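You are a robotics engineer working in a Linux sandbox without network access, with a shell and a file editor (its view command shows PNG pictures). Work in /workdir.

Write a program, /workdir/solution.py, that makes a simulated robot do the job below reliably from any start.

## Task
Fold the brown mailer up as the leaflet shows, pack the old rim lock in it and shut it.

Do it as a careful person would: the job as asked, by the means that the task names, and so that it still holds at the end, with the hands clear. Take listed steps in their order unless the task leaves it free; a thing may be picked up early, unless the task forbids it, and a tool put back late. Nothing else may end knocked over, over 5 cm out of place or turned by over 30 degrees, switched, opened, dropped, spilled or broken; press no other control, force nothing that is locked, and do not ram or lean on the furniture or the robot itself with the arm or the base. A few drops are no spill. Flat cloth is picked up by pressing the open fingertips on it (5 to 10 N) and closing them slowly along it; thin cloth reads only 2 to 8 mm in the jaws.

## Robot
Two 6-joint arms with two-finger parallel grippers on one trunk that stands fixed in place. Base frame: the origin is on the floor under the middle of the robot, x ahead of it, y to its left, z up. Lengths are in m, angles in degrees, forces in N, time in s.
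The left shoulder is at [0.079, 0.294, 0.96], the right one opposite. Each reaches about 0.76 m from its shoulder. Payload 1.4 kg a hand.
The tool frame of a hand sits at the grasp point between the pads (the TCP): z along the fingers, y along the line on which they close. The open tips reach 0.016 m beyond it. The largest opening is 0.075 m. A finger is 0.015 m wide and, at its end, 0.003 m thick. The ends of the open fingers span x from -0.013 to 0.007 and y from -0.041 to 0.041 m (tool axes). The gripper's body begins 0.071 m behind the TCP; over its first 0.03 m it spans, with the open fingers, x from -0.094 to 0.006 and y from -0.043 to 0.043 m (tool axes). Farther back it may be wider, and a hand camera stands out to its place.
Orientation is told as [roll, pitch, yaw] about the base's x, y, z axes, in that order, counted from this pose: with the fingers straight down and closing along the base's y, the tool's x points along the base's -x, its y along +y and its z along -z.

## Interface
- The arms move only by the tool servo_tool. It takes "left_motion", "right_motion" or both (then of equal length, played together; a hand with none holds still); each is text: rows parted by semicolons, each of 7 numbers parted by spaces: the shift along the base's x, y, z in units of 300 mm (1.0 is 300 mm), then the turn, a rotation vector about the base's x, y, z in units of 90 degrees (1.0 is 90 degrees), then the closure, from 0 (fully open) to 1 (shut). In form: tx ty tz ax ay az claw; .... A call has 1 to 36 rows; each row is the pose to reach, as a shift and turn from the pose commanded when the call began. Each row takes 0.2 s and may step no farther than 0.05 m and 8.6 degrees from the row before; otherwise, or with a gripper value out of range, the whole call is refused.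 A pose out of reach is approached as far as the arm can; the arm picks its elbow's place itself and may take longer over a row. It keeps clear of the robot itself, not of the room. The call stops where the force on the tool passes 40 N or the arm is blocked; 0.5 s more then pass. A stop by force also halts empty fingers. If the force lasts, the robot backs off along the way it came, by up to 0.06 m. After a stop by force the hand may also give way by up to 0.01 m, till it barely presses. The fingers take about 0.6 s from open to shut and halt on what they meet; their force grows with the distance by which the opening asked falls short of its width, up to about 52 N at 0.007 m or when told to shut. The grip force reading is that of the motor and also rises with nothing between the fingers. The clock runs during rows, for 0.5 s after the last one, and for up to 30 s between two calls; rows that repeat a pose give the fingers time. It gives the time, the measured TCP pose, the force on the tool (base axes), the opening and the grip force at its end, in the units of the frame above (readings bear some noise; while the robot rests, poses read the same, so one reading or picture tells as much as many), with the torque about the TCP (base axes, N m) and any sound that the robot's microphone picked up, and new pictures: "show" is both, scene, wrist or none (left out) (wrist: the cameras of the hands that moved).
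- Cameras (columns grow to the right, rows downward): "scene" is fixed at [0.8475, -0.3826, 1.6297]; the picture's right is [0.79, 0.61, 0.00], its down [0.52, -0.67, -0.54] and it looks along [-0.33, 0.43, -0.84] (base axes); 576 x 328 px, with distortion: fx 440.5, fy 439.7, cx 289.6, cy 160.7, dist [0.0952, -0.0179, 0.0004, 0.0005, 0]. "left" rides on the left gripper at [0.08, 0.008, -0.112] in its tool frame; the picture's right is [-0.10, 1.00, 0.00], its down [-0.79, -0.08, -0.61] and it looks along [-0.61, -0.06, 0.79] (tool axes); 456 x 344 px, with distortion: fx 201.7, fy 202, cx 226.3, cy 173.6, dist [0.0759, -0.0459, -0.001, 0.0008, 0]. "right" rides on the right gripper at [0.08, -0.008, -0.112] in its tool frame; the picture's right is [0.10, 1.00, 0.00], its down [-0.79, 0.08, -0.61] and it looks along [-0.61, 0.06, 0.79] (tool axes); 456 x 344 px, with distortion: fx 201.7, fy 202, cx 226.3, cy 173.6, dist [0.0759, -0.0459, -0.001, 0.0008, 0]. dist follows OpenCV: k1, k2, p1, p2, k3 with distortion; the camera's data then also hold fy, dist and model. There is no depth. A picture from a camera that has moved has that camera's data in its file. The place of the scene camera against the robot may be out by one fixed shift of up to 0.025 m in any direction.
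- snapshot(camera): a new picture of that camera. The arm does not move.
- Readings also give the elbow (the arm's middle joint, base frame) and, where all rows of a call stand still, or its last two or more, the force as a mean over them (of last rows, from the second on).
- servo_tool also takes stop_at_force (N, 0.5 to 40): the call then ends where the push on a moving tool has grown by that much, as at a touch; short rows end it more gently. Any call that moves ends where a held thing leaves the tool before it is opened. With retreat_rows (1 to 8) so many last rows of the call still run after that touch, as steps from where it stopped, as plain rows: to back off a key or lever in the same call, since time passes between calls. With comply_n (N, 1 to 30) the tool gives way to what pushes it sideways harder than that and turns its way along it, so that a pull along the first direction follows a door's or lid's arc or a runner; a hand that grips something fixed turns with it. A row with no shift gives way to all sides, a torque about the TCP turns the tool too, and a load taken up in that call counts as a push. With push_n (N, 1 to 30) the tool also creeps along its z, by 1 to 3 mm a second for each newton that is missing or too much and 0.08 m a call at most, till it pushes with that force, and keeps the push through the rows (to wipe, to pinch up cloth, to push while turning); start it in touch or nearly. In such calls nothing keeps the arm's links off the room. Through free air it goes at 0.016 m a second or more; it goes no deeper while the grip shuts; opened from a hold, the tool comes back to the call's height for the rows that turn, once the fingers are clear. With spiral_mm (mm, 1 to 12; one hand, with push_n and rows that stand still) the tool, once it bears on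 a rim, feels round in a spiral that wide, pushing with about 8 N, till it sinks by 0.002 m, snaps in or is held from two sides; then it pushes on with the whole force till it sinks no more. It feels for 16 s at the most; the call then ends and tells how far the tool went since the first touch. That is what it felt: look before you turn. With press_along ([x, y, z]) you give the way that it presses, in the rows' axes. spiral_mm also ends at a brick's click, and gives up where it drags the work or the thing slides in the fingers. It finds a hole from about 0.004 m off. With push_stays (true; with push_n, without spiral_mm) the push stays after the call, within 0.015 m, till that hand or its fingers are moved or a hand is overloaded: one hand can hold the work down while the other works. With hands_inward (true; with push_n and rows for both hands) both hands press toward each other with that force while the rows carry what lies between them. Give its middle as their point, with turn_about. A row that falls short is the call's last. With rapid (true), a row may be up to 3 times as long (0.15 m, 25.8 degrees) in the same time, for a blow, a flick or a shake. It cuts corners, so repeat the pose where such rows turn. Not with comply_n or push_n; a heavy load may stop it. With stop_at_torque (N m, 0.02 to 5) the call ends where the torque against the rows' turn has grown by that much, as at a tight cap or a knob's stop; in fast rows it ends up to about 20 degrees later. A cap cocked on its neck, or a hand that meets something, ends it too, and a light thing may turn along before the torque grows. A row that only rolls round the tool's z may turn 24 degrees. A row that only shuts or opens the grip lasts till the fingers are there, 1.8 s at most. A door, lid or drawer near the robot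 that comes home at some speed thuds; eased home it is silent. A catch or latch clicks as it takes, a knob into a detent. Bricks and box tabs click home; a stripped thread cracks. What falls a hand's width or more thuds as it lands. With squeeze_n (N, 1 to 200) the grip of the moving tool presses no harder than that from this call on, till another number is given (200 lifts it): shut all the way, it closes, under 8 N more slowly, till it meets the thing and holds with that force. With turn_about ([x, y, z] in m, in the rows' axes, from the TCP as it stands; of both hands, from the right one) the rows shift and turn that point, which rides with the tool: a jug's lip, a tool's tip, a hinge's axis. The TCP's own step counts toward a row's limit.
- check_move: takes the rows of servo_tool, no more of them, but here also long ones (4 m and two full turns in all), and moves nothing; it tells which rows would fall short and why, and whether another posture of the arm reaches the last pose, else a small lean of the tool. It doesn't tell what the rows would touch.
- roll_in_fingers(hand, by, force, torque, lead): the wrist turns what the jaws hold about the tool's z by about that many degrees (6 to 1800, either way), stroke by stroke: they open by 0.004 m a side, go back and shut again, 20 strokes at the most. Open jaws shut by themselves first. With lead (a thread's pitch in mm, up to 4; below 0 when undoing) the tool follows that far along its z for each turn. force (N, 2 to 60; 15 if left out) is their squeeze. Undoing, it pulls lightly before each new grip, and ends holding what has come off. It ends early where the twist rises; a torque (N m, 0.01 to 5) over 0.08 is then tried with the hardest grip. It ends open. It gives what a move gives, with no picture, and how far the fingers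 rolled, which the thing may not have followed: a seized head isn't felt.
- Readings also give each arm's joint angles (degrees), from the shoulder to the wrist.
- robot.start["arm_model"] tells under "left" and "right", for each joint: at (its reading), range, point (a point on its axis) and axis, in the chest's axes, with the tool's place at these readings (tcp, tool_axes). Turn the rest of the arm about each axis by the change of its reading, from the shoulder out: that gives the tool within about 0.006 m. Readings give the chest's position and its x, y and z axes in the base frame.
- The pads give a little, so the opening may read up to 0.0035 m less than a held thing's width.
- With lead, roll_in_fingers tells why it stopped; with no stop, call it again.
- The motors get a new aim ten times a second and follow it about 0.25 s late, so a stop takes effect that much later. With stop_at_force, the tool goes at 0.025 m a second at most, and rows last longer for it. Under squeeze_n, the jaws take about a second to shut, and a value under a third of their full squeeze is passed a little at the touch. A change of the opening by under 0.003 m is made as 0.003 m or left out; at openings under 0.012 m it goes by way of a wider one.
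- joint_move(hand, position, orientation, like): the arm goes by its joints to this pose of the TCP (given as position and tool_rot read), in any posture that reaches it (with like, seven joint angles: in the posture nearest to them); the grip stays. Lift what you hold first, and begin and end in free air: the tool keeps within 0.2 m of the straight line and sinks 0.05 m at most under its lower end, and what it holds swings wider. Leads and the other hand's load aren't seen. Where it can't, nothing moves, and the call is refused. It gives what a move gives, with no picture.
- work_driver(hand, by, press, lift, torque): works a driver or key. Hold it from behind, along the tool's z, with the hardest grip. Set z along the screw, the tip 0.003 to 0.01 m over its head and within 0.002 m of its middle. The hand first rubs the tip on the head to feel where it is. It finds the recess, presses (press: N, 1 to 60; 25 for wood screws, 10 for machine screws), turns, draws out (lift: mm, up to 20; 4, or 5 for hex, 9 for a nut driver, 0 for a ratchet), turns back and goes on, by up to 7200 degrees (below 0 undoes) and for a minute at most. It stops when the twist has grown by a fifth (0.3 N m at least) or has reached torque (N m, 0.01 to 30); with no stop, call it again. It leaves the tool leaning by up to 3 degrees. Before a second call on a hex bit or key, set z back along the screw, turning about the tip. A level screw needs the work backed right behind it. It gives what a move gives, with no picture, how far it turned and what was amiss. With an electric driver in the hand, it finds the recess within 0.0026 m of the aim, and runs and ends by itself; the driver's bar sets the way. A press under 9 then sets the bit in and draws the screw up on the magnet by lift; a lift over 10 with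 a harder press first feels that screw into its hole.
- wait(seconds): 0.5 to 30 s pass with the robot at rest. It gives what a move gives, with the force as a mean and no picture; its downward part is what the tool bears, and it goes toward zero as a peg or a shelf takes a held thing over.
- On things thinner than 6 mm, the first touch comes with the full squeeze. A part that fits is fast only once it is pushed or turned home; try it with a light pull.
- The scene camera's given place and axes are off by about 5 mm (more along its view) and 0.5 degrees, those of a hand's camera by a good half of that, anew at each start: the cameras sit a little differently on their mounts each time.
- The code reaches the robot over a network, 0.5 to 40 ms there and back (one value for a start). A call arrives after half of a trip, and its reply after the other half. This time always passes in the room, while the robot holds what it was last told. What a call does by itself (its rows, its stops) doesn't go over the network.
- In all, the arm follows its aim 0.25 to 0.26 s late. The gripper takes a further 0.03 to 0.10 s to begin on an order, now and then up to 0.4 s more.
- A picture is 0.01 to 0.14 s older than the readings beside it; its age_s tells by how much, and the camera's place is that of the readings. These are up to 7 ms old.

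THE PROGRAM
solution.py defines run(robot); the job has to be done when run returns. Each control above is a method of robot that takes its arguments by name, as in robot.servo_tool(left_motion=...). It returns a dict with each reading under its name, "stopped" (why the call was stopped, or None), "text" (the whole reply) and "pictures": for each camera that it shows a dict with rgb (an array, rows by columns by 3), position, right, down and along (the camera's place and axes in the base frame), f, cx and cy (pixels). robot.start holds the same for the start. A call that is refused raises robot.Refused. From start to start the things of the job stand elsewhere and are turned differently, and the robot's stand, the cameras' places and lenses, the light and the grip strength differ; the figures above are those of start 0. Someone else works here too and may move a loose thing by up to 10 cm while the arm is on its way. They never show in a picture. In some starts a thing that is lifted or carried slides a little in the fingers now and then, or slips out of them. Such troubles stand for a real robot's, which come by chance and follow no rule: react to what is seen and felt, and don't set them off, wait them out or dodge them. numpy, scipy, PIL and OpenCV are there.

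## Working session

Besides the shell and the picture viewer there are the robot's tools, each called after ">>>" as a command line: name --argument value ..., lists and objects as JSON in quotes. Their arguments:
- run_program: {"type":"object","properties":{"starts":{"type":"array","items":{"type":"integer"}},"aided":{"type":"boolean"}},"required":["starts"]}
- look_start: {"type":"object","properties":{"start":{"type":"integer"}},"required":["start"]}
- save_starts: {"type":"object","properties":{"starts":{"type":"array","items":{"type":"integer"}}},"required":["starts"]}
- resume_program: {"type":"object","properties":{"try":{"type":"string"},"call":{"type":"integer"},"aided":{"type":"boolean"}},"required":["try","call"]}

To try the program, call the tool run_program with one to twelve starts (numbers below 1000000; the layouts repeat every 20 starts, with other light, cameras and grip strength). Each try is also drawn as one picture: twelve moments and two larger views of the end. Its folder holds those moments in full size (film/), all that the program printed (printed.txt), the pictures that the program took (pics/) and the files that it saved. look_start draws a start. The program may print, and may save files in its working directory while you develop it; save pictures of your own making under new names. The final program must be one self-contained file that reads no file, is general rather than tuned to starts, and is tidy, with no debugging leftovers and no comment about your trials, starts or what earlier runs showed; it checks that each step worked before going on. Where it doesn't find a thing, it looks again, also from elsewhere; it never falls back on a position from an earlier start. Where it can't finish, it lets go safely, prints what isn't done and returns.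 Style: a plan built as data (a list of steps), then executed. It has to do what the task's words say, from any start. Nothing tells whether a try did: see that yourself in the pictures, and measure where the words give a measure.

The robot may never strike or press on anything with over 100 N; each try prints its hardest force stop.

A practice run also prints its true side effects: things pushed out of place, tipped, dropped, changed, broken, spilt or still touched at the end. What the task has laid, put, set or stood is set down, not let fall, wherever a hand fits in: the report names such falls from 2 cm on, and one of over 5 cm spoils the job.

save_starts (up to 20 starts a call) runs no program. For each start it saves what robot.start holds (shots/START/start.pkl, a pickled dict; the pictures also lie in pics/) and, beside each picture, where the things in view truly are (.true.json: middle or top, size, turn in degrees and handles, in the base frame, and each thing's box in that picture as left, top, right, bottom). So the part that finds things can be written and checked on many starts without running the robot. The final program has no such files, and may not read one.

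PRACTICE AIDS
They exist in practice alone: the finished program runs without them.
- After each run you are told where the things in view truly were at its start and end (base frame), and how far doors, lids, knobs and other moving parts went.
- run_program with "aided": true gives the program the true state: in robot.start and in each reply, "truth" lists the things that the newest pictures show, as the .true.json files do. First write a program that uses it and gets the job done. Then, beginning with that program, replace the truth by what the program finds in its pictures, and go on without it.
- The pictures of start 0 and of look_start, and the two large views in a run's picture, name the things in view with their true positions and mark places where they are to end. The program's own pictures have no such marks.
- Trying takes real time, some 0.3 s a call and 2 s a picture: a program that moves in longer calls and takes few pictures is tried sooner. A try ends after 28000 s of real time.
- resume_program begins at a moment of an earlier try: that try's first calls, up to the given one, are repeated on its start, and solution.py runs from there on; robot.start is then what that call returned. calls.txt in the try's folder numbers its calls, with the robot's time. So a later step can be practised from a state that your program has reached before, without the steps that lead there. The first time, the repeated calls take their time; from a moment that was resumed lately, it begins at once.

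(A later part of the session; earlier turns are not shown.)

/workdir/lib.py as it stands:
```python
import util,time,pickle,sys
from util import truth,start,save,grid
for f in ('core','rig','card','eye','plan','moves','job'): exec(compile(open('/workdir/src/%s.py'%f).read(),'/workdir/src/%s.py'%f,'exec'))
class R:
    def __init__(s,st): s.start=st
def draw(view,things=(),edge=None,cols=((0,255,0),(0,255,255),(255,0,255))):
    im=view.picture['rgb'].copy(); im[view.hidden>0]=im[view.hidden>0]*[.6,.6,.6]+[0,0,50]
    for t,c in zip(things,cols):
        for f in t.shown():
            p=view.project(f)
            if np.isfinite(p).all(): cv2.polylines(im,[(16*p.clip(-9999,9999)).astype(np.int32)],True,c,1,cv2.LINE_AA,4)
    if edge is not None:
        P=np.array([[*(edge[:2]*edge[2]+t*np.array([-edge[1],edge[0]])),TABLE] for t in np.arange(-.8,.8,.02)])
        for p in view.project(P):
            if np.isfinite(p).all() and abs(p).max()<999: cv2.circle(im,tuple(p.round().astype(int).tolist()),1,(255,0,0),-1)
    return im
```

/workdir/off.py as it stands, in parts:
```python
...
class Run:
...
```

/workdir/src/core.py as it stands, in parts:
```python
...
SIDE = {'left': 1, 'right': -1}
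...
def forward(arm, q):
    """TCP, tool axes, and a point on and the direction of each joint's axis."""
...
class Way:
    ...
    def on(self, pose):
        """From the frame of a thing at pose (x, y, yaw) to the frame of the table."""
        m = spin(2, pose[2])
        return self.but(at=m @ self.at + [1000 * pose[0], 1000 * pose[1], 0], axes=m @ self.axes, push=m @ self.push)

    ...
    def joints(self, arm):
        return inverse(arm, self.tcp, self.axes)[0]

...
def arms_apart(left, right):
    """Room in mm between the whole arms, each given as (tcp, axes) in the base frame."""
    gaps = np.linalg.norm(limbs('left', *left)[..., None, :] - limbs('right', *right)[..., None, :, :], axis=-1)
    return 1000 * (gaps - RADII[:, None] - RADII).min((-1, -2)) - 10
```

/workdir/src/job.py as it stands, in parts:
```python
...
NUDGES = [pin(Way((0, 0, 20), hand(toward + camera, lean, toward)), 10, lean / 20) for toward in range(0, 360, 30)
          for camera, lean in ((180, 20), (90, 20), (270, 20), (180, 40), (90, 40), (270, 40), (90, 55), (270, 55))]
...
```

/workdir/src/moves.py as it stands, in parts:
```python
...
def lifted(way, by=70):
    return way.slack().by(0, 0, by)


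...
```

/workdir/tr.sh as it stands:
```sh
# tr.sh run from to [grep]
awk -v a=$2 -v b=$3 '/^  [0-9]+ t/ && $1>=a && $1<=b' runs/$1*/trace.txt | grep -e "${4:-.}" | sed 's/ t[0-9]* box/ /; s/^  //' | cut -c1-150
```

```bash
cd /workdir; bash tr.sh 072_start0 440 512 | cut -c1-110; grep "^    \(487\|498\|499\|500\) " runs/072_start0/trace.txt | cut -c60-200; python - <<'EOF'
from off import *
r=Run('072_start0')
for rec in r.L:
    n=rec['calls'][-1][1]
    if n in(493,504):
        L=rec['last']; q={h:np.delete(L[h+'_joint angles'],2) for h in SIDE}; print(n,q,L['left_elbow'],L['right_elbow'],L['left_position'],L['right_position'])
        print(arms_apart(*[forward(h,q[h])[:2] for h in SIDE]))
o=NUDGES[78]; print([w.on((.66,.04,-81)).joints('left').round() for w in (lifted(o.ways[0],30),o.ways[-1])])
EOF
```

```text
440 (439 -28 -82) |l(33 -46 14) e(2 -1 -1) w2 
441 (412 248 -81) |l(32 -46 18) e(0 -2 -1) w2 
442 (410 247 -81) |l(32 -47 16) e(1 -3 -1) w2 
443 (410 247 -80) |l(30 -47 16) e(0 -3 -1) w75 
444 (410 247 -80) |l(29 -43 90) e(-1 0 0) w75 
445 (410 247 -80) |l(-52 -45 262) e(-2 0 1) w75 
449 (410 247 -80) |l(-81 -42 255) e(0 0 -2) w75 
450 (410 247 -80) |r(277 243 141) e(-1 -2 1) w0 
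452 (410 247 -80) |r(276 251 17) e(-1 -1 -3) w0 
453 (410 247 -80) |r(224 204 26) e(-14 -3 6) w0 
454 (410 247 -80) |r(224 202 23) e(0 -2 -2) w0 
455 (410 247 -80) |r(224 202 23) e(0 -2 -3) w0 
456 (410 247 -80) |r(236 176 91) e(2 -6 -12) w0 
457 (410 247 -80) |l(-82 -43 257) e(0 -1 0) w75 
459 (410 247 -80) |r(96 -129 201) e(1 -6 -8) w75 
470 (410 247 -80) |r(116 -171 256) e(0 0 0) w75 
471 (410 247 -80) |l(29 -53 89) e(0 -1 -1) w75 
475 (410 247 -80) |l(29 -54 14) e(0 -1 -1) w75 
476 (403 246 -81) |l(30 -47 13) e(0 -2 -2) w2 
477 (403 246 -81) |l(30 -47 13) e(0 -2 -2) w2 
478 (404 295 -65) |l(29 -48 18) e(0 -1 -1) w2 
479 (402 295 -65) |l(28 -48 17) e(-1 -2 -1) w2 
480 (402 295 -65) |l(28 -46 18) e(-2 0 0) w75 
481 (402 295 -65) |l(29 -43 92) e(-1 2 2) w75 
482 (402 295 -65) |l(-59 -54 257) e(1 0 0) w75 
486 (402 295 -65) |r(95 -185 253) e(-1 -1 -2) w75 
487 (402 295 -65) |l(119 265 292) e(-219 132 152) w0 
488 (402 295 -65) |l(-65 -59 256) e(0 2 -1) w75 
490 (402 295 -65) |r(94 -183 255) e(-1 0 -1) w75 
497 (402 295 -65) |r(95 -184 255) e(-1 0 -1) w75 
498 (402 295 -65) |l(192 265 279) e(-148 133 139) w0 
499 (402 295 -65) |l(187 267 272) e(341 262 51) w25 
500 (402 295 -65) |l(188 266 272) e(341 262 51) w25 
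501 (402 295 -65) |r(95 -184 255) e(-1 0 -1) w75 
508 (402 295 -65) |r(95 -184 255) e(-3 -2 -2) w75 
509 (402 295 -65) |r(96 -183 257) e(-2 -1 0) w75 
511 (402 295 -65) |l(187 266 278) e(-151 135 138) w37 
512 (402 295 -65) |l(187 267 273) e(338 261 50) w25 
m can: row 29 (row 29: the arm would meet the other arm; short by 0.039 m and 4
m can: row 27 (row 27: the arm would meet the other arm; short by 0.029 m and 3
m can: row 1 (row 1: the arm would meet the other arm; short by 0.016 m and 1.0
m can: row 1 (row 1: the arm would meet the other arm; short by 0.04 m and 2.0 
493 {'left': array([ -9.9,  -4. ,  99.4,  73.7,  82.2, -11.7]), 'right': array([ 79.3,  23. ,  84.8,  39.3, 122.9, -49.2])} [0.062, 0.3001, 1.223] [0.0828, -0.179, 1.203] [0.3129, 0.3302, 1.0159] [0.2615, 0.1267, 1.0058]
56.516805916704996
504 {'left': array([ 18. ,  58.9,  34.3,  29.1, 127.4, -55.2]), 'right': array([ 79.2,  22.7,  85.2,  39.2, 123. , -49.3])} [0.2938, 0.2241, 1.0962] [0.0829, -0.18, 1.2041] [0.7052, 0.2271, 1.0226] [0.2613, 0.1253, 1.0058]
-1.5473975260016974
[array([ 15.,  85.,  14., 134.,  71., 104.]), array([ 15.,  94.,  14., 125.,  71., 104.])]
```

```bash
cd /workdir && wc -l src/* && cat b.sh && cat src/core.py src/rig.py
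```

```text
   114 src/card.py
   271 src/core.py
   109 src/dbg.py
   266 src/eye.py
   497 src/job.py
   225 src/moves.py
   265 src/plan.py
   140 src/rig.py
  1887 total
#!/bin/bash
# b.sh final | b.sh UPTO [state]
cd /workdir; cat src/core.py src/rig.py src/card.py src/eye.py src/plan.py src/moves.py src/job.py > solution.py
if [ "$1" != final ]; then cat src/dbg.py >> solution.py; echo "UPTO=${1:-10}; LIMIT=${LIMIT:-1500}; FINE=${FINE:-0}; COUNT=${COUNT:-99}; STATES=[$([ -n "$2" ] && echo "'$(ls -d /workdir/runs/$2*)/m$3.pkl'")]" >> solution.py; fi
python -m py_compile solution.py
import collections
import contextlib
import functools
import itertools
import math
import re

import cv2
import numpy as np
from scipy.spatial import cKDTree
from scipy.spatial.transform import Rotation

SIDE = {'left': 1, 'right': -1}
OTHER = {'left': 'right', 'right': 'left'}
TABLE = 0.740
OPEN = 75.0
DOWN = np.diag([-1.0, 1.0, -1.0])


def cs(degrees):
    return np.cos(np.radians(degrees)), np.sin(np.radians(degrees))


def spin(axis, degrees):
    """Rotation matrices about the x (0), y (1) or z (2) axis."""
    c, s = cs(np.asarray(degrees, float))
    m = np.zeros(c.shape + (3, 3))
    i, j = (axis + 1) % 3, (axis + 2) % 3
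    m[..., axis, axis] = 1
    m[..., i, i] = m[..., j, j] = c
    m[..., j, i], m[..., i, j] = s, -s
    return m


def turn(vector):
    return Rotation.from_rotvec(np.radians(vector)).as_matrix()


def turn_of(matrix):
    return Rotation.from_matrix(matrix).as_rotvec(degrees=True)


def apply(matrix, vector):
    return (matrix @ np.asarray(vector, float)[..., None])[..., 0]


def unit(vector):
    vector = np.asarray(vector, float)
    return vector / max(np.linalg.norm(vector), 1e-9)


def wrap(degrees):
    return (degrees + 180) % 360 - 180


def hand(camera, lean=0.0, toward=0.0):
    """Tool axes: the camera faces azimuth `camera`, then the fingers lean to point `toward`."""
    c, s = cs(toward)
    return turn(np.array([s, -c, 0]) * lean) @ spin(2, camera - 180) @ DOWN


def blade(toward, lean, flip, sway=0.0):
    """Tool axes with the flat of the fingers facing azimuth `toward` and leaning to point that way.

    The camera is to the left (flip 1) or right (-1); `sway` leans the hand toward its camera's side."""
    c, s = cs(toward)
    return turn(np.array([s, -c, 0]) * lean) @ hand(toward + 90 * flip, sway, toward - 90 * flip)


# ---------------------------------------------------------------- the arms

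UPPER, FORE, WRIST, BEND = 0.2639, 0.2523, 0.074, 13.77
WRIST_AT = np.array([-0.0442, 0, -0.1662])
TIP = np.array([0.0005, 0, 0.0155])
LIMITS = np.array([[-148, 173], [-88, 118], [2, 142], [-88, 88], [2, 178], [-118, 118]], float)
STIFFNESS = np.array([80, 80, 80, 10, 10, 10.0])
LEAD = 0.1
STICTION = np.array([0.25, 0.7, 0.43, 0.4, 0.4, 0.35])
BALLS = np.array([[0, 0, 0, .012], [-.022, 0, -.065, .04], [-.065, 0, -.08, .035], [-.05, 0, -.112, .04],
                  [-.044, 0, -.174, .035], [.085, 0, -.123, .02], [0, .04, -.075, .01], [0, -.04, -.075, .01]])
HULL = np.array([[0, 0, .005, .008], [-.012, 0, -.025, .02], [-.022, 0, -.065, .03], [-.078, .022, -.073, .022],
                 [-.078, -.022, -.073, .022], [-.044, 0, -.118, .03], [-.045, 0, -.16, .038], [.086, 0, -.121, .019],
                 [.042, 0, -.122, .012], [-.011, .04, -.078, .012], [-.011, -.04, -.078, .012]])
RADII = np.append(HULL[:, 3], [0.035, 0.037, 0.051, 0.042, 0.04, 0.045, 0.075, 0.055, 0.05])


def forward(arm, q):
    """TCP, tool axes, and a point on and the direction of each joint's axis."""
    s = SIDE[arm]
    q = np.moveaxis(np.asarray(q, float), -1, 0)
    swing = spin(2, -s * q[0])
    base = np.broadcast_to([0.06, 0.3 * s, 0.96], swing.shape[:-1])
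    shoulder = base + 0.02 * swing[..., 0]
    elbow = shoulder + UPPER * (swing @ spin(1, q[1]))[..., 2]
    knuckle = elbow + FORE * (swing @ spin(1, q[1] + q[2] - BEND))[..., 2]
    pitched = swing @ spin(1, q[1] + q[2] + q[3])
    wrist = knuckle + WRIST * pitched[..., 2]
    axes = pitched @ spin(0, -s * (q[4] - 90)) @ spin(2, -s * q[5])
    across = swing[..., 1]
    return (wrist - axes @ WRIST_AT, axes, np.stack([base, shoulder, elbow, knuckle, wrist, wrist], -2),
            np.stack([-s * swing[..., 2], across, across, across, -s * pitched[..., 0], -s * axes[..., 2]], -2))


def inverse(arm, tcp, axes):
    """Joint angles, and by how much the arm is short of being stretched out."""
    s = SIDE[arm]
    w = tcp + axes @ WRIST_AT - [0.06, 0.3 * s, 0.96]
    swing = np.degrees(np.arctan2(w[..., 1], w[..., 0]))
    m = spin(2, -swing) @ axes
    pitch = np.degrees(np.arctan2(m[..., 0, 2], m[..., 2, 2])) % 360
    m = spin(1, -pitch) @ m
    yaw = np.degrees(np.arctan2(-m[..., 1, 2], m[..., 2, 2]))
    m = spin(0, -yaw) @ m
    roll = np.degrees(np.arctan2(m[..., 1, 0], m[..., 0, 0]))
    c, n = cs(pitch)
    r, z = np.hypot(w[..., 0], w[..., 1]) - 0.02 - WRIST * n, w[..., 2] - WRIST * c
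    far = np.hypot(r, z)
    e = np.arccos(np.clip((far ** 2 - UPPER ** 2 - FORE ** 2) / (2 * UPPER * FORE), -1, 1))
    q1 = np.degrees(np.arctan2(r, z) - np.arctan2(FORE * np.sin(e), UPPER + FORE * np.cos(e)))
    q2 = np.degrees(e) + BEND
    return np.stack([-s * swing, q1, q2, pitch - q1 - q2, 90 - s * yaw, -s * roll], -1), UPPER + FORE - far


def deflection(arm, q, point, force):
    """How far the soft joints must be commanded past q to push with `force` at `point`."""
    _, _, origins, axes = forward(arm, q)
    return np.degrees(apply(np.cross(axes, point[..., None, :] - origins), force) / STIFFNESS)


def give(arm, way):
    """How many mm the fingertips give for each newton, as a matrix."""
    _, _, origins, axes = forward(arm, way.joints(arm))
    levers = np.cross(axes, way.point - origins)
    return 1000 * levers.T @ (levers / STIFFNESS[:, None])


def balls(shape, tcp, axes):
    return tcp[..., None, :] + shape[:, :3] @ np.swapaxes(axes, -1, -2)


def margin(arm, tcp, axes, point=None, force=None):
    """Room in mm before a pose meets the arm's reach or strength, a joint's end or the robot's mounting plate."""
    q, slack = inverse(arm, tcp, axes)
    if force is not None and np.any(force):
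        q, real = q + deflection(arm, q, point, force), forward(arm, q)[0]
        tcp, axes = forward(arm, q)[:2]
        slack = np.minimum(slack, (LEAD + 0.028 - np.linalg.norm(tcp - real, axis=-1)) / 2)
    at = balls(BALLS, tcp, axes)
    dx, dz = at[..., 0] - 0.153, np.maximum(at[..., 2] - 0.855, 0.805 - at[..., 2])
    plate = np.hypot(np.maximum(dx, 0), np.maximum(dz, 0)) + np.minimum(np.maximum(dx, dz), 0) - BALLS[:, 3] - 0.018
    ends = np.minimum(q - LIMITS[:, 0], LIMITS[:, 1] - q).min(-1)
    return np.minimum(np.minimum(2000 * (slack - 0.003), 1000 * plate.min(-1)), 3 * (ends - 2))


def apart(one, two):
    """Room in mm between two hands, each given as (tcp, axes)."""
    a, b = balls(HULL, *one), balls(HULL, *two)
    gaps = np.linalg.norm(a[..., :, None, :] - b[..., None, :, :], axis=-1) - HULL[:, 3, None] - HULL[:, 3]
    return 1000 * gaps.min((-1, -2))


class Way:
    """A waypoint in mm: where the fingertips are, the tool's axes, the push, and the opening.

    `finger` is -1 or 1 to place one fingertip at the point, 0 to place the middle between them.
    The hand may push up to `insist` newtons harder to get there, and then `stay` so many seconds."""

    def __init__(self, at, axes, push=(0, 0, 0), gap=0.0, finger=0.0, insist=0.0, stay=0.0):
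        self.at, self.axes, self.push = np.array(at, float), axes, np.array(push, float)
        self.gap, self.finger, self.insist, self.stay = gap, finger, insist, stay

    def but(self, **changes):
        return Way(**{**self.__dict__, **changes})

    def by(self, *shift):
        return self.but(at=self.at + shift)

    def slack(self):
        return self.but(push=(0, 0, 0), insist=0, stay=0)

    def on(self, pose):
        """From the frame of a thing at pose (x, y, yaw) to the frame of the table."""
        m = spin(2, pose[2])
        return self.but(at=m @ self.at + [1000 * pose[0], 1000 * pose[1], 0], axes=m @ self.axes, push=m @ self.push)

    def mirror(self, x=1, y=1):
        m = np.diag([x, y, 1.0])
        return self.but(at=m @ self.at, axes=m @ self.axes @ np.diag([1.0, x * y, 1]), push=m @ self.push,
                        finger=self.finger * x * y)

    def about(self, centre, vector):
        m = turn(vector)
        return self.but(at=m @ (self.at - centre) + centre, axes=m @ self.axes)

    def toward(self, other, t):
        def mix(name):
            return getattr(self, name) * (1 - t) + getattr(other, name) * t
        axes = turn(turn_of(other.axes @ self.axes.T) * t) @ self.axes
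        return Way(mix('at'), axes, mix('push'), mix('gap'), mix('finger'))

    def holding(self, tcp, axes):
        """The same waypoint with the tool at this pose."""
        point = tcp + axes @ (TIP + [0, self.finger * self.gap / 2000, 0])
        return self.but(at=(point - [0, 0, TABLE]) * 1000, axes=axes)

    def joints(self, arm):
        return inverse(arm, self.tcp, self.axes)[0]

    @property
    def point(self):
        return self.at / 1000 + [0, 0, TABLE]

    @property
    def tcp(self):
        return self.point - self.axes @ (TIP + [0, self.finger * self.gap / 2000, 0])


class Block:
    """A box on the table that the hands and the mailer keep away from. Its front may rise at a slope."""

    def __init__(self, pose, length, width, height, slope=90):
        self.pose, self.half, self.slope = np.array(pose, float), np.array([length / 2, width / 2, height]), cs(slope)

    def distance(self, points):
        local = (points - [*self.pose[:2], TABLE]) @ spin(2, self.pose[2])
        beyond, (c, s) = np.abs(local) - self.half, self.slope
        beyond[..., 1] = np.maximum(beyond[..., 1], local[..., 2] * c - (local[..., 1] + self.half[1]) * s)
        return np.linalg.norm(np.maximum(beyond, 0), axis=-1) + np.minimum(beyond.max(-1), 0)


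def placed(points, poses):
    """Points (n, 3) in metres, seen from each of the poses (x, y, yaw)."""
    poses = np.atleast_2d(poses)
    return np.asarray(points) @ np.swapaxes(spin(2, poses[:, 2]), -1, -2) + (poses * [1, 1, 0])[:, None]


def room(arm, ways, poses, blocks=()):
    """The least margin along the ways, for each pose (x, y, yaw) of the frame they are given in."""
    poses = np.atleast_2d(poses)
    tcp, axes = stack(ways, poses)
    least = margin(arm, tcp, axes, placed([way.point for way in ways], poses),
                   placed([way.push for way in ways], poses * [0, 0, 1])).min(-1)
    some = least > -20
    at = limbs(arm, tcp[some], axes[some])[..., :14, :]
    for block in blocks:
        least[some] = np.minimum(least[some], 1000 * (block.distance(at) - RADII[:14]).min((-1, -2)))
    return least


def stack(ways, poses=None):
    """The tool's poses at these waypoints, if need be for each pose of the frame they are given in."""
    tcp, axes = np.array([way.tcp for way in ways]), np.array([way.axes for way in ways])
    return (tcp, axes) if poses is None else (placed(tcp, poses), spin(2, poses[:, 2])[:, None] @ axes)


def limbs(arm, tcp, axes):
    """The centres of balls that cover the hand, the wrist's motor, the forearm and the upper arm."""
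    _, _, origins, directions = forward(arm, inverse(arm, tcp, axes)[0])
    shoulder, elbow, knuckle, wrist = (origins[..., k, :] for k in range(1, 5))
    motor, fore = SIDE[arm] * directions[..., 4, :], (elbow - knuckle) / FORE
    ridge = np.cross(directions[..., 2, :], fore)
    centres = [wrist + 0.07 * motor + 0.1 * (wrist - knuckle), wrist + 0.067 * motor - 0.28 * (wrist - knuckle), knuckle]
    centres += [knuckle + along * fore + up * ridge for along, up in ((.051, .013), (.109, .028), (.165, .036), (.222, .038))]
    centres += [elbow + t * (shoulder - elbow) for t in (0.2, 0.55)]
    return np.concatenate([balls(HULL, tcp, axes), np.stack(centres, -2)], -2)


def arms_apart(left, right):
    """Room in mm between the whole arms, each given as (tcp, axes) in the base frame."""
    gaps = np.linalg.norm(limbs('left', *left)[..., None, :] - limbs('right', *right)[..., None, :, :], axis=-1)
    return 1000 * (gaps - RADII[:, None] - RADII).min((-1, -2)) - 10


SHORT = r'(left|right) hand out of reach.*?\(row (\d+):.*?short by ([\d.]+) m'


class Trouble(Exception):
    """Something did not go as planned."""


class Arms:
    """Moves the hands along waypoints, making up for the joints' offsets, friction and softness."""

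    def __init__(self, robot):
        self.robot, self.last, self.clicks, self.adrift, self.shortfall = robot, robot.start, 0, set(), 0.0
        self.offset = {arm: np.zeros(6) for arm in SIDE}
        self.heading = {arm: np.zeros(6) for arm in SIDE}
        self.command = {arm: self.reading(arm) for arm in SIDE}
        self.aim = {arm: self.where(arm, Way((0, 0, 0), DOWN, gap=OPEN)) for arm in SIDE}

    def reading(self, arm):
        axes = Rotation.from_euler('xyz', self.last[arm + '_tool_rot'], degrees=True).as_matrix() @ DOWN
        return np.array(self.last[arm + '_position'], float), axes

    def pose(self, arm):
        return forward(arm, inverse(arm, *self.reading(arm))[0] + self.offset[arm])[:2]

    def where(self, arm, like=None):
        like = like or self.aim[arm]
        return like.slack().holding(*self.pose(arm))

    def width(self, arm):
        return 1000 * self.last[arm + '_width']

    def go(self, paths, step=30.0, swing=7.0, dwell=0, laden=False, **options):
        """Both hands run through their waypoints together, at most `step` mm and `swing` degrees a row."""
        paths = {arm: [self.aim[arm]] + ([ways] if isinstance(ways, Way) else list(ways))
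                 for arm, ways in paths.items()}
        rows = {arm: [] for arm in paths}
        for legs in zip(*map(itertools.pairwise, paths.values())):
            count = max(math.ceil(max(1000 * np.linalg.norm(b.tcp - a.tcp) / step,
                                      np.linalg.norm(turn_of(b.axes @ a.axes.T)) / swing, 0.2)
                                  + np.linalg.norm(b.push - a.push) / 4 - 0.1) for a, b in legs)
            for arm, (a, b) in zip(paths, legs):
                rows[arm] += [a.toward(b, (i + 1) / count) for i in range(count)]
        orders = self.split({arm: self.orders(arm, ways + ways[-1:] * dwell) for arm, ways in rows.items()})
        self.aim.update({arm: ways[-1] for arm, ways in rows.items()})
        self.shortfall = 0.0
        while any(orders.values()):
            done = self.send({arm: some[:36] for arm, some in orders.items()}, laden, options)
            orders = self.split({arm: some[done:] for arm, some in orders.items()})

    def track(self, paths, within=3.0, **options):
        """Like `go`, but the first hand insists and stays where its waypoints say. Tells its last miss in mm."""
        arm, first, extra, miss = next(iter(paths)), 0, np.zeros(3), np.zeros(3)
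        for k, way in enumerate(paths[arm]):
            if way.insist or k + 1 == len(paths[arm]):
                some = {each: ways[first:k + 1] for each, ways in paths.items()}
                extra, first = extra * 0.6 * (first == k and way.insist > 0), k + 1
                some[arm][-1] = way.but(push=way.push + extra)
                self.go(some, **options)
                for _ in range(4 if way.insist else 0):
                    miss = way.at - self.where(arm).at
                    if np.linalg.norm(miss) > within:
                        extra = extra + 0.7 * np.linalg.solve(give(arm, way) + np.eye(3), miss)
                        extra *= min(1, way.insist / np.linalg.norm(extra))
                        self.go({arm: way.but(push=way.push + extra)}, **options)
                if way.stay:
                    self.go({arm: self.aim[arm]}, dwell=round(5 * way.stay))
        return np.linalg.norm(miss)

    def grip(self, arm, gap, force=200):
        """Moves only the fingers, till they come to rest. Tells their opening."""
        self.aim[arm] = self.aim[arm].but(gap=gap)
        for _ in range(4):
            before = self.width(arm)
            self.send({arm: [(*self.command[arm], 1 - gap / OPEN)]}, False, {'squeeze_n': force})
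            if abs(self.width(arm) - before) < 0.7 or abs(self.width(arm) - gap) < 3.5:
                break
        return self.width(arm)

    def settle(self, arm):
        """In free air: tells the arm its pose outright, if a call was cut short or it is not where it should be."""
        if arm in self.adrift or math.dist(self.where(arm).at, self.aim[arm].at) > 15:
            tcp, axes = self.command[arm]
            rot = Rotation.from_matrix(axes @ DOWN).as_euler('xyz', degrees=True)
            like = np.insert(inverse(arm, tcp, axes)[0], 2, 0)
            with contextlib.suppress(self.robot.Refused):
                self.last = self.robot.joint_move(hand=arm, position=list(tcp), orientation=list(rot), like=list(like))
                self.adrift.discard(arm)

    def orders(self, arm, ways):
        """The poses to command. A hand counts as blocked if it trails them by much more than LEAD."""
        before, orders = self.aim[arm].joints(arm), []
        for way in ways:
            q = way.joints(arm)
            self.heading[arm] = np.clip(self.heading[arm] + (q - before) / 0.2, -1, 1)
            before = q
            bend = deflection(arm, q, way.point, way.push)
            bend *= LEAD / max(math.dist(forward(arm, q + bend)[0], way.tcp), LEAD)
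            q = q - self.offset[arm] + STICTION * self.heading[arm] + bend
            orders.append((*forward(arm, q)[:2], float(np.clip(1 - way.gap / OPEN, 0, 1))))
        return orders

    def split(self, orders):
        """Divides the rows that step farther than a row may."""
        done = {arm: [(*self.command[arm], None)] for arm in orders}
        for row in zip(*orders.values()):
            legs = [(done[arm][-1], order) for arm, order in zip(orders, row)]
            count = 1 + int(max(max(np.linalg.norm(b[0] - a[0]) / 0.049, np.linalg.norm(turn_of(b[1] @ a[1].T)) / 8.4)
                                for a, b in legs))
            for arm, (a, b) in zip(orders, legs):
                done[arm] += [(a[0] + (b[0] - a[0]) * t, turn(turn_of(b[1] @ a[1].T) * t) @ a[1], b[2])
                              for t in np.arange(1, count + 1) / count]
        return {arm: some[1:] for arm, some in done.items()}

    def send(self, orders, laden, options):
        """Plays the rows, and tells how many of them are done with."""
        motions = {}
        for arm, some in orders.items():
            tcp, axes = self.command[arm]
            rows = [(*(p - tcp) / 0.3, *turn_of(m @ axes.T) / 90, claw) for p, m, claw in some]
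            motions[arm + '_motion'] = ';'.join(' '.join('%.6f' % x for x in row) for row in rows)
        self.last = self.robot.servo_tool(**motions, **options)
        stop, text = self.last['stopped'], self.last['text']
        self.clicks += 'heard: click' in text
        short = {arm: (int(row), float(by)) for arm, row, by in re.findall(SHORT, text)}
        done = min([row for row, _ in short.values()] + [36])
        for arm, some in orders.items():
            tcp, axes, _ = some[:done][-1]
            if arm in short:
                tcp = tcp + short[arm][1] * unit(self.reading(arm)[0] - tcp)
            self.command[arm] = tcp, axes
        self.command.update({arm: self.reading(arm) for arm in SIDE if stop})
        self.adrift |= set(SIDE if stop else short)
        self.shortfall += sum(by for _, by in short.values())
        if self.shortfall > 0.025:
            raise Trouble('a pose was out of reach')
        if stop and (laden or 'left the tool' not in stop):
            raise Trouble(stop)
        return max(int(re.search(r'row (\d+)', stop)[1]) - 1, 1) if stop else done
```

```bash
cd /workdir && cat src/card.py src/plan.py
```

```text
# ---------------------------------------------------------------- the things, in mm: u along the mailer, v toward its lid

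CARD = 2.9
FRONT, BACK, END = -49.5, 49.5, 88.2
HALVES = {'left': -1, 'right': 1}


def both(*half):
    return list(half) + [(-u, v) for u, v in half[::-1]]


def blank():
    """Each panel's parent, a point on its crease, the crease's direction, and its outline when flat."""
    panels = {
        'base': (None, (0, BACK), (-1, 0), both((END, FRONT), (END, BACK))),
        'front': ('base', (0, FRONT), (-1, 0), both((85, FRONT), (85, -97), (10, -97), (7, -90), (2, -87))),
        'back': ('base', (0, BACK), (1, 0), both((85, BACK), (85, 97.6))),
        'lid': ('back', (0, 97.6), (1, 0), both((77, 97.6), (77, 193.1))),
        'tuck': ('lid', (0, 193.1), (1, 0), both((73, 193.1), (73, 216), (70, 226), (63, 233), (53, 236))),
    }
    ear = [(85, 52.5), (127, 52.5), (131, 56), (131, 80), (106, 95), (85, 96.5)]
    for half, s in HALVES.items():
        for name, parent, u, corners in (
                ('front ear', 'front', 85, [(u, -v) for u, v in ear]),
                ('back ear', 'back', 85, ear),
                ('outer', 'base', END, [(END, -50.5), (136.4, -50.5), (136.4, 50.5), (END, 50.5)]),
                ('top', half + ' outer', 136.4, [(136.4, -47), (143, -47), (143, 47), (136.4, 47)]),
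                ('inner', half + ' top', 143, [(143, -46.5), (190, -44.5), (190, -9), (193, -8), (193, 8), (190, 9),
                                               (190, 44.5), (143, 46.5)]),
                ('wing', 'lid', 77, [(77, 100), (86, 101.5), (96, 110), (106, 124), (116, 142), (116, 173), (77, 187)])):
            panels[f'{half} {name}'] = (parent, (s * u, 0), (0, -s), [(s * a, b) for a, b in corners])
    return panels


LOCK_SIZE, LEAFLET_SIZE = (0.105, 0.056, 0.02), (0.43, 0.2, 0.27, 65)
LOCK = {'bottom': (None, (0, 0), (1, 0), both((52, -28), (52, 28))),
        'side': ('bottom', (0, 28), (1, 0), both((52, 28), (52, 46))),
        'top': ('side', (0, 46), (1, 0), both((52, 46), (52, 102)))}
LEAFLET = {'face': (None, (0, -96), (1, 0), both((210, -96), (210, 201)))}


def rim(corners, step):
    """For points along an outline: the point, and 1 mm from it along the outline, outward and off the panel."""
    corners = np.column_stack([corners, np.zeros(len(corners))])
    sense, points = np.sign(cv2.contourArea(corners[:, :2].astype(np.float32), oriented=True)), []
    for a, b in zip(corners, np.roll(corners, -1, 0)):
        count, along = round(math.dist(a, b) / step), unit(b - a)
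        points += [a + (b - a) * (k + 0.5) / count + [(0, 0, 0), along, sense * np.cross(along, (0, 0, 1)), (0, 0, 1)]
                   for k in range(count)]
    return np.array(points)


def spread(corners, step):
    """Points over a panel and along its outline, about `step` apart."""
    corners = np.array(corners, np.float32)
    ranges = [np.arange(low + step / 2, high, step) for low, high in zip(corners.min(0), corners.max(0))]
    points = [p for p in itertools.product(*ranges) if cv2.pointPolygonTest(corners, p, False) > 0]
    for a, b in zip(corners, np.roll(corners, -1, 0)):
        points += list(np.linspace(a, b, 1 + int(math.dist(a, b) / step), endpoint=False))
    return np.column_stack([points, np.zeros(len(points))])


class Thing:
    """Flat panels joined by creases. Its state is x and y in mm, the yaw, and the angle of each crease."""

    def __init__(self, panels, **angles):
        self.panels, self.slot = panels, {name: k + 3 for k, name in enumerate(panels)}
        self.state = np.array([0, 0, 0] + [angles.get(name, 0) for name in panels], float)
        self.rims, self.dots, self.faces = ([make(panel[3], step) for panel in panels.values()]
                                            for make, step in ((rim, 8), (spread, 30), (spread, 999)))

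    def __getitem__(self, name):
        return self.state[self.slot[name]]

    def __setitem__(self, name, angle):
        self.state[self.slot[name]] = angle

    def bend(self, angles):
        for name, angle in angles.items():
            self[name] = angle

    @property
    def pose(self):
        return self.state[:3] / (1000, 1000, 1)

    @pose.setter
    def pose(self, pose):
        self.state[:3] = np.multiply(pose, (1000, 1000, 1))

    def parts(self, points, state):
        """Points given panel by panel on the flat, as they lie in the base frame in this state."""
        turns = turn([np.multiply((*panel[2], 0), angle) for panel, angle in zip(self.panels.values(), state[3:])])
        frames, parts = {None: (spin(2, state[2]), np.array([*state[:2], 1000 * TABLE + CARD / 2]))}, []
        for (name, (parent, point, _, _)), own, some in zip(self.panels.items(), turns, points):
            (m, shift), point = frames[parent], np.array([*point, 0.0])
            m, shift = frames[name] = m @ own, shift + m @ (point - own @ point)
            parts.append((some @ m.T + shift) / 1000)
        return parts

    def shown(self):
        return self.parts(self.faces, self.state)

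    def cloud(self):
        return np.concatenate(self.parts(self.dots, self.state))

    def own_cloud(self):
        return np.concatenate(self.parts(self.dots, np.r_[0, 0, 0, self.state[3:]]))

    def pairs(self, inset, every=1):
        """Points just inside and just outside of each edge, in the thing's own frame."""
        points = np.concatenate(self.parts(self.rims, np.r_[0, 0, 0, self.state[3:]]))[::every]
        return points[:, :1] + (points[:, 2:3] - points[:, :1]) * [[-inset], [inset]]


# ---------------------------------------------------------------- planning

AMPLE, ENOUGH = 25.0, 8.0
STEPS, LEG = (0.025, 0.025, 15.0), 0.06
NEIGHBOURS = [(1, 0, 0), (-1, 0, 0), (0, 1, 0), (0, -1, 0), (0, 0, 1), (0, 0, -1)]
LENS, SIGHT = np.array([0.08, 0, -0.112]), np.array([-0.34, 0, 0.94])
GAZES = np.array([hand(camera, lean, toward) for camera in range(0, 360, 30) for lean in (0, 15, 30, 45)
                  for toward in range(0, 360 if lean else 1, 30)])


def footprint(*half):
    """Points on the table within an outline, of which one half is given in mm."""
    return spread(both(*half), 50) / 1000 + (0, 0, TABLE)


BASE = footprint((88, -49), (88, 49))
WHOLE = footprint((110, -97), (193, -45), (193, 45), (131, 80), (116, 173), (73, 236))
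WALLED = footprint((131, -65), (193, -45), (193, 45), (131, 80))
TRAY = footprint((92, -55), (105, 90))


class Option:
    """One way for a hand to do its part: waypoints in the frame of a thing, and how much less it is liked.

    A hand that holds the mailer `keeps` some creases at these angles."""

    def __init__(self, ways, cost=0.0, **keeps):
        self.ways, self.cost, self.keeps = ways, cost, keeps
        picks = np.unique(np.linspace(0, len(ways) - 1, 9).round().astype(int))
        self.keys, self.below = [ways[k] for k in picks], [way for way in ways if way.at[2] < 0]

    def mirror(self, x=1, y=1):
        return Option([way.mirror(x, y) for way in self.ways], self.cost)


class Grasp:
    """The options of each hand that takes part in sliding the mailer, and whether they can turn it.

    The mailer `follows` this share of the hands' way along x, along y and in yaw."""

    def __init__(self, hands, cost, turns=True, follows=(1, 1, 1)):
        self.hands = {arm: tuple(options) for arm, options in hands.items()}
        self.cost, self.turns, self.follows = cost, turns, follows


def smoothed(route):
    """The poses of a route with its corners rounded."""
    route = np.array(route)
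    route[:, 2] = np.unwrap(route[:, 2], period=360)
    for _ in range(3):
        route[1:-1] = (route[:-2] + 2 * route[1:-1] + route[2:]) / 4
    return route


def off_line(points, a, b):
    """How far points lie from the line of sight from a to b."""
    along = np.clip(((points - a) * (b - a)).sum(-1, keepdims=True) / ((b - a) ** 2).sum(-1, keepdims=True), 0, 1)
    return np.linalg.norm(points - a - along * (b - a), axis=-1)


def spare(arm, ways, poses, card):
    """Room in mm between an arm at these waypoints, with what it may hold, and the mailer at each of the poses."""
    at = (limbs(arm, *stack(ways)) - (poses * (1, 1, 0))[:, None, None]) @ spin(2, poses[:, 2])[:, None]
    gaps = cKDTree(card).query(at, distance_upper_bound=0.1)[0] - np.maximum(RADII, 0.055)
    return np.minimum(1000 * gaps.min((1, 2)), AMPLE)


def bettered(best, *columns):
    """Row by row the better of two tables, whose first column is the score."""
    rows = np.column_stack(np.broadcast_arrays(*columns))
    return np.where(rows[:, :1] > best[:, :1], rows, best)


class Planner:
    """Finds where the mailer must lie, and which hand does what, for a step to be within reach."""

    def __init__(self, edge, blocks):
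        self.edge, self.blocks = edge, blocks

    def inside(self, points):
        """How far points lie from the table's edge, in mm."""
        return 1000 * (points[..., :2] @ self.edge[:2] - self.edge[2])

    def toll(self, poses, shape):
        """How much it is disliked that the mailer lies near other things, under the robot or over the table's edge."""
        points, over = placed(shape, poses), -self.inside(placed(BASE, poses)).min(-1)
        gaps = [1000 * block.distance(points).min(-1) for block in self.blocks] + [1000 * points[..., 0].min(-1) - 100]
        toll = np.maximum(15 - np.array(gaps), 0).sum(0) / 2 + np.maximum(over + 5, 0) / 10
        return toll + np.maximum(over - 40, 0) + np.maximum(45 - self.inside(points.mean(1)), 0)

    def grid(self, pose):
        """Poses all over the reachable table, with `pose` among them, and its index."""
        lines = [at + step * np.arange(math.ceil((low - at) / step), math.ceil((high - at) / step))
                 for at, step, low, high in zip(pose, STEPS, np.minimum(pose, (0.22, -0.25, pose[2] - 180)),
                                                np.maximum(pose + 1e-6, (0.6, 0.46, pose[2] + 179)))]
        index = tuple(np.abs(line - at).argmin() for line, at in zip(lines, pose))
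        return np.stack(np.meshgrid(*lines, indexing='ij'), -1), index

    def trips(self, pose, shape, grasps, most=180):
        """The poses that the mailer can be slid to, what that costs, and a function that gives a trip's first leg."""
        grid, start = self.grid(pose)
        poses = grid.reshape(-1, 3)
        tolls = self.toll(poses, shape)
        near = np.flatnonzero((tolls < 10 + tolls.reshape(grid.shape[:3])[start]) & (np.abs(poses[:, 2] - pose[2]) <= most))
        best = functools.cache(lambda arm, options: self.holds(arm, options, poses[near]).max(0))
        margins = np.array([np.min([best(*pair) for pair in grasp.hands.items()], 0) for grasp in grasps])
        toll = np.full((len(grasps), len(poses)), np.inf, np.float32)
        toll[:, near] = np.where(margins > 0, 0.5 + np.maximum(15 - margins, 0) / 5 + tolls[near] / 2, np.inf)
        toll = toll.reshape(-1, *grid.shape[:3])
        change, turning = np.array([(6 + grasp.cost, 0 if grasp.turns else np.inf) for grasp in grasps],
                                   np.float32).T[..., None, None, None]
        change = np.where(np.isfinite(toll), change, np.inf)
        cost, loose = np.full_like(toll, np.inf), np.full(grid.shape[:3], np.inf, np.float32)
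        loose[start] = 0
        for _ in range(80):
            wide = np.pad(cost, ((0, 0), (1, 1), (1, 1), (0, 0)), constant_values=np.inf)
            before = np.minimum.reduce([wide[:, 2:, 1:-1], wide[:, :-2, 1:-1], wide[:, 1:-1, 2:], wide[:, 1:-1, :-2],
                                        np.roll(cost, 1, 3) + turning, np.roll(cost, -1, 3) + turning, loose + change])
            if np.array_equal(cost, before + toll):
                break
            cost = before + toll
            loose = np.minimum(loose, cost.min(0))

        def first_leg(index, goal):
            at = np.unravel_index(index, loose.shape)
            while True:
                k, route = cost[(slice(None), *at)].argmin(), [goal]
                while True:
                    steps = [(at[0] + i, at[1] + j, (at[2] + n) % loose.shape[2]) for i, j, n in NEIGHBOURS
                             if 0 <= at[0] + i < loose.shape[0] and 0 <= at[1] + j < loose.shape[1]
                             and (grasps[k].turns or not n)]
                    step = min(steps, key=lambda entry: cost[k][entry])
                    if loose[at] + change[k][at] <= cost[k][step]:
                        break
                    at = step
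                    route.insert(0, grid[at])
                if at == start:
                    return self.along(grasps[k], smoothed([pose, *(route[1:] or route)]))
                goal = grid[at]

        return poses, cost.min(0).ravel(), first_leg

    def along(self, grasp, route):
        """The options of a grasp that take the mailer farthest along a route, the hands' route, and where it gets to."""
        route[:, 2] = route[:, 2] if grasp.turns else route[0, 2]
        route = np.array([np.interp(np.arange(0, len(route) - 0.9, 0.5), range(len(route)), line) for line in route.T]).T
        led = route[0] + (route - route[0]) / grasp.follows
        tips = [options[0].ways[-1].point for options in grasp.hands.values()]
        slip = 1000 * np.linalg.norm(placed(tips, led) - placed(tips, route), axis=-1).max(-1)
        holds = [[(option, margins) for option, margins in zip(options, self.holds(arm, options, led))]
                 for arm, options in grasp.hands.items()]
        ranked = []
        for options, margins in (zip(*choice) for choice in itertools.product(*holds)):
            least = np.where(slip < 36, np.min(margins, 0), -99)
            if len(options) > 1 and least[0] > -5:
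                ends = (stack(option.ways[::3], led) for option in options)
                least = np.minimum(least, arms_apart(*ends).min(-1))
            least = np.minimum.accumulate(np.minimum(least, AMPLE))
            ranked.append((5 * (least > 0).sum() + least.mean() - sum(option.cost for option in options), options, least))
        _, options, least = max(ranked, key=lambda entry: entry[0])
        last = max((least > -3).sum() - 1, 1)
        return dict(zip(grasp.hands, options)), led[last:0:-2][::-1], route[last]

    def margins(self, arm, options, poses):
        near = np.hypot(poses[:, 0] - 0.06, poses[:, 1] - 0.3 * SIDE[arm]) < 0.8
        margins = np.full((len(options), len(poses)), -99.0)
        if near.any():
            margins[:, near] = [np.minimum(room(arm, option.keys + option.below, poses[near], self.blocks),
                                           self.off_edge(option.below, poses[near])) for option in options]
        return margins

    def off_edge(self, ways, poses):
        """Room in mm between the table's edge and fingers that reach below the table top."""
        if not ways:
            return np.inf
        at = placed(balls(HULL[:2], *stack(ways)).reshape(-1, 3), poses)
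        out = -self.inside(at)
        return (np.hypot(np.maximum(out, 0), 1000 * np.maximum(at[..., 2] - TABLE, 0)) - np.tile((15, 20), len(ways))).min(-1)

    def holds(self, arm, options, poses):
        """Like `margins`, but fingers that press down must also be over the table."""
        ends = [option.ways[-1] for option in options]
        over = self.inside(placed([way.point for way in ends], poses)).T
        return np.minimum(self.margins(arm, options, poses), over - [[way.gap / 2 if way.push[2] else -99] for way in ends])

    def rank(self, work, hold, poses):
        """For each pose the best (score, margin, working arm, its option, the other arm's option if it holds)."""
        best = np.full((len(poses), 5), -999.0)
        clear = np.array([[apart(stack(a.keys), stack(b.ways[-1:])).min() + 5 for b in hold] or [AMPLE] for a in work])
        cost = np.add.outer([a.cost for a in work], [b.cost for b in hold] or [0])
        for side, arm in enumerate(SIDE):
            one = self.margins(arm, work, poses)
            two = self.holds(OTHER[arm], hold, poses) if hold else [AMPLE]
            for i, j in itertools.product(range(len(work)), range(len(two))):
                least = np.minimum(np.minimum(one[i], two[j]), min(clear[i, j], AMPLE))
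                some = np.flatnonzero((least - cost[i, j] > best[:, 0]) & (least > -5))
                least = least[some]
                if hold and len(some):
                    ends = stack(work[i].keys[::2], poses[some]), stack(hold[j].ways[-1:], poses[some])
                    least = np.minimum(least, arms_apart(*ends[::SIDE[arm]]).min(-1) + 5)
                best[some] = bettered(best[some], least - cost[i, j], least, side, i, j)
        return best

    def rank_transfer(self, takes, source, puts, poses, card):
        """Like `rank`, for one hand that takes a thing at `source` and puts it down, held alike, in the mailer."""
        best = np.full((len(poses), 5), -999.0)
        for (side, arm), (j, take) in itertools.product(enumerate(SIDE), enumerate(takes)):
            reach = min(room(arm, take.ways, source, self.blocks)[0], AMPLE)
            if reach > -5:
                clear = np.minimum(spare(arm, [way.on(source) for way in take.ways[::2]], poses, card), reach)
                for i in (j, j ^ 1):
                    least = np.minimum(room(arm, puts[i].ways, poses, self.blocks), clear)
                    best = bettered(best, least - take.cost, least, side, i, j)
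        return best

    def rank_drag(self, options, source, goal, poses, card):
        """Like `rank`, for one hand that drags a thing from `source` to `goal`, clear of the mailer."""
        best, ends = np.full((len(poses), 5), -999.0), np.array([source, source + LEG * unit(goal - source)])
        reach = np.array([self.margins(arm, options, ends).min(-1) for arm in SIDE])
        for side, i in np.argwhere(reach >= min(reach.max() - 3, AMPLE)):
            ways = [options[i].ways[2].on(pose) for pose in np.linspace(source, goal, 3)]
            least = spare(list(SIDE)[side], ways, poses, card) + min(reach[side, i] + 10, 0) * 99
            best = bettered(best, least - options[i].cost, least, side, i, 0)
        return best

    def clearance(self, arm, q, other, card):
        """Room in mm round an arm with joint angles q, given the other hand's pose and points on the mailer."""
        tcp, axes = forward(arm, q)[:2]
        at = limbs(arm, tcp, axes)
        gaps = [block.distance(at) for block in self.blocks]
        gaps += [np.where(self.inside(at) > -60, at[..., 2] - TABLE, 1), card.query(at, distance_upper_bound=0.2)[0]]
        return np.minimum.reduce([1000 * (np.min(gaps, 0) - RADII).min(-1), 3 * margin(arm, tcp, axes) + 6,
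                                  arms_apart(*((tcp, axes), other)[::SIDE[arm]]) - 25])

    def route(self, arm, a, b, other, card):
        """Joint angles along a free way from a to b, and the least room on it."""
        card, random, t = cKDTree(card), np.random.default_rng(0), np.linspace(0, 1, 25)[:, None]
        shapes = np.stack([3 * t * (1 - t) ** 2, 3 * t * t * (1 - t)])
        allowance = np.maximum(35 - self.clearance(arm, np.array([a, b]), other, card), 0) * np.hstack([1 - t, t]) ** 6
        bends, best = np.zeros((1, 2, 1, 6)), (-np.inf,)
        for scatter in (30, 30, 20, 12, 6, 0):
            paths = a + (b - a) * t + (bends * shapes).sum(1)
            least = np.minimum(self.clearance(arm, paths, other, card) + allowance.sum(1), 30).min(-1)
            score = least - np.abs(np.diff(paths, axis=1)).sum((1, 2)) / 40
            k = score.argmax()
            best = max(best, (score[k], least[k], paths[k], bends[k]), key=lambda entry: entry[0])
            if best[1] >= 30 and not best[3].any():
                break
            bends = best[3] + random.normal(0, scatter, (120, 2, 1, 6))
        return best[2], best[1]

    def perches(self, arm, target, others, card, scene):
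        """Joint angles with which the hand's camera sees a point, and how well each keeps out of the way."""
        axes, far = np.repeat(GAZES, 3, 0), np.tile([[0.31], [0.38], [0.45]], (len(GAZES), 1))
        tcp = target - far * (axes @ SIGHT) - axes @ LENS
        some = (margin(arm, tcp, axes) > 12) & ((axes @ SIGHT)[:, 2] < -0.55)
        tcp, axes, tall, card = tcp[some], axes[some], card[card[:, 2] > target[2] + 0.04], cKDTree(card)
        q, lens = inverse(arm, tcp, axes)[0], (tcp + axes @ LENS)[:, None]
        least = np.min([self.clearance(arm, q, other, card) for other in zip(*others)], 0)
        sight = off_line(limbs(OTHER[arm], others[0][0], others[1][0]), lens, target).min(-1, initial=0.15)
        shade = off_line(limbs(arm, tcp, axes), scene, target).min(-1, initial=0.17)
        screen = off_line(tall, lens, target).min(-1, initial=0.05) * (target[2] == TABLE)
        return q, 3 * np.minimum(least - 35, 0) + 200 * (sight + shade + 4 * screen)
```

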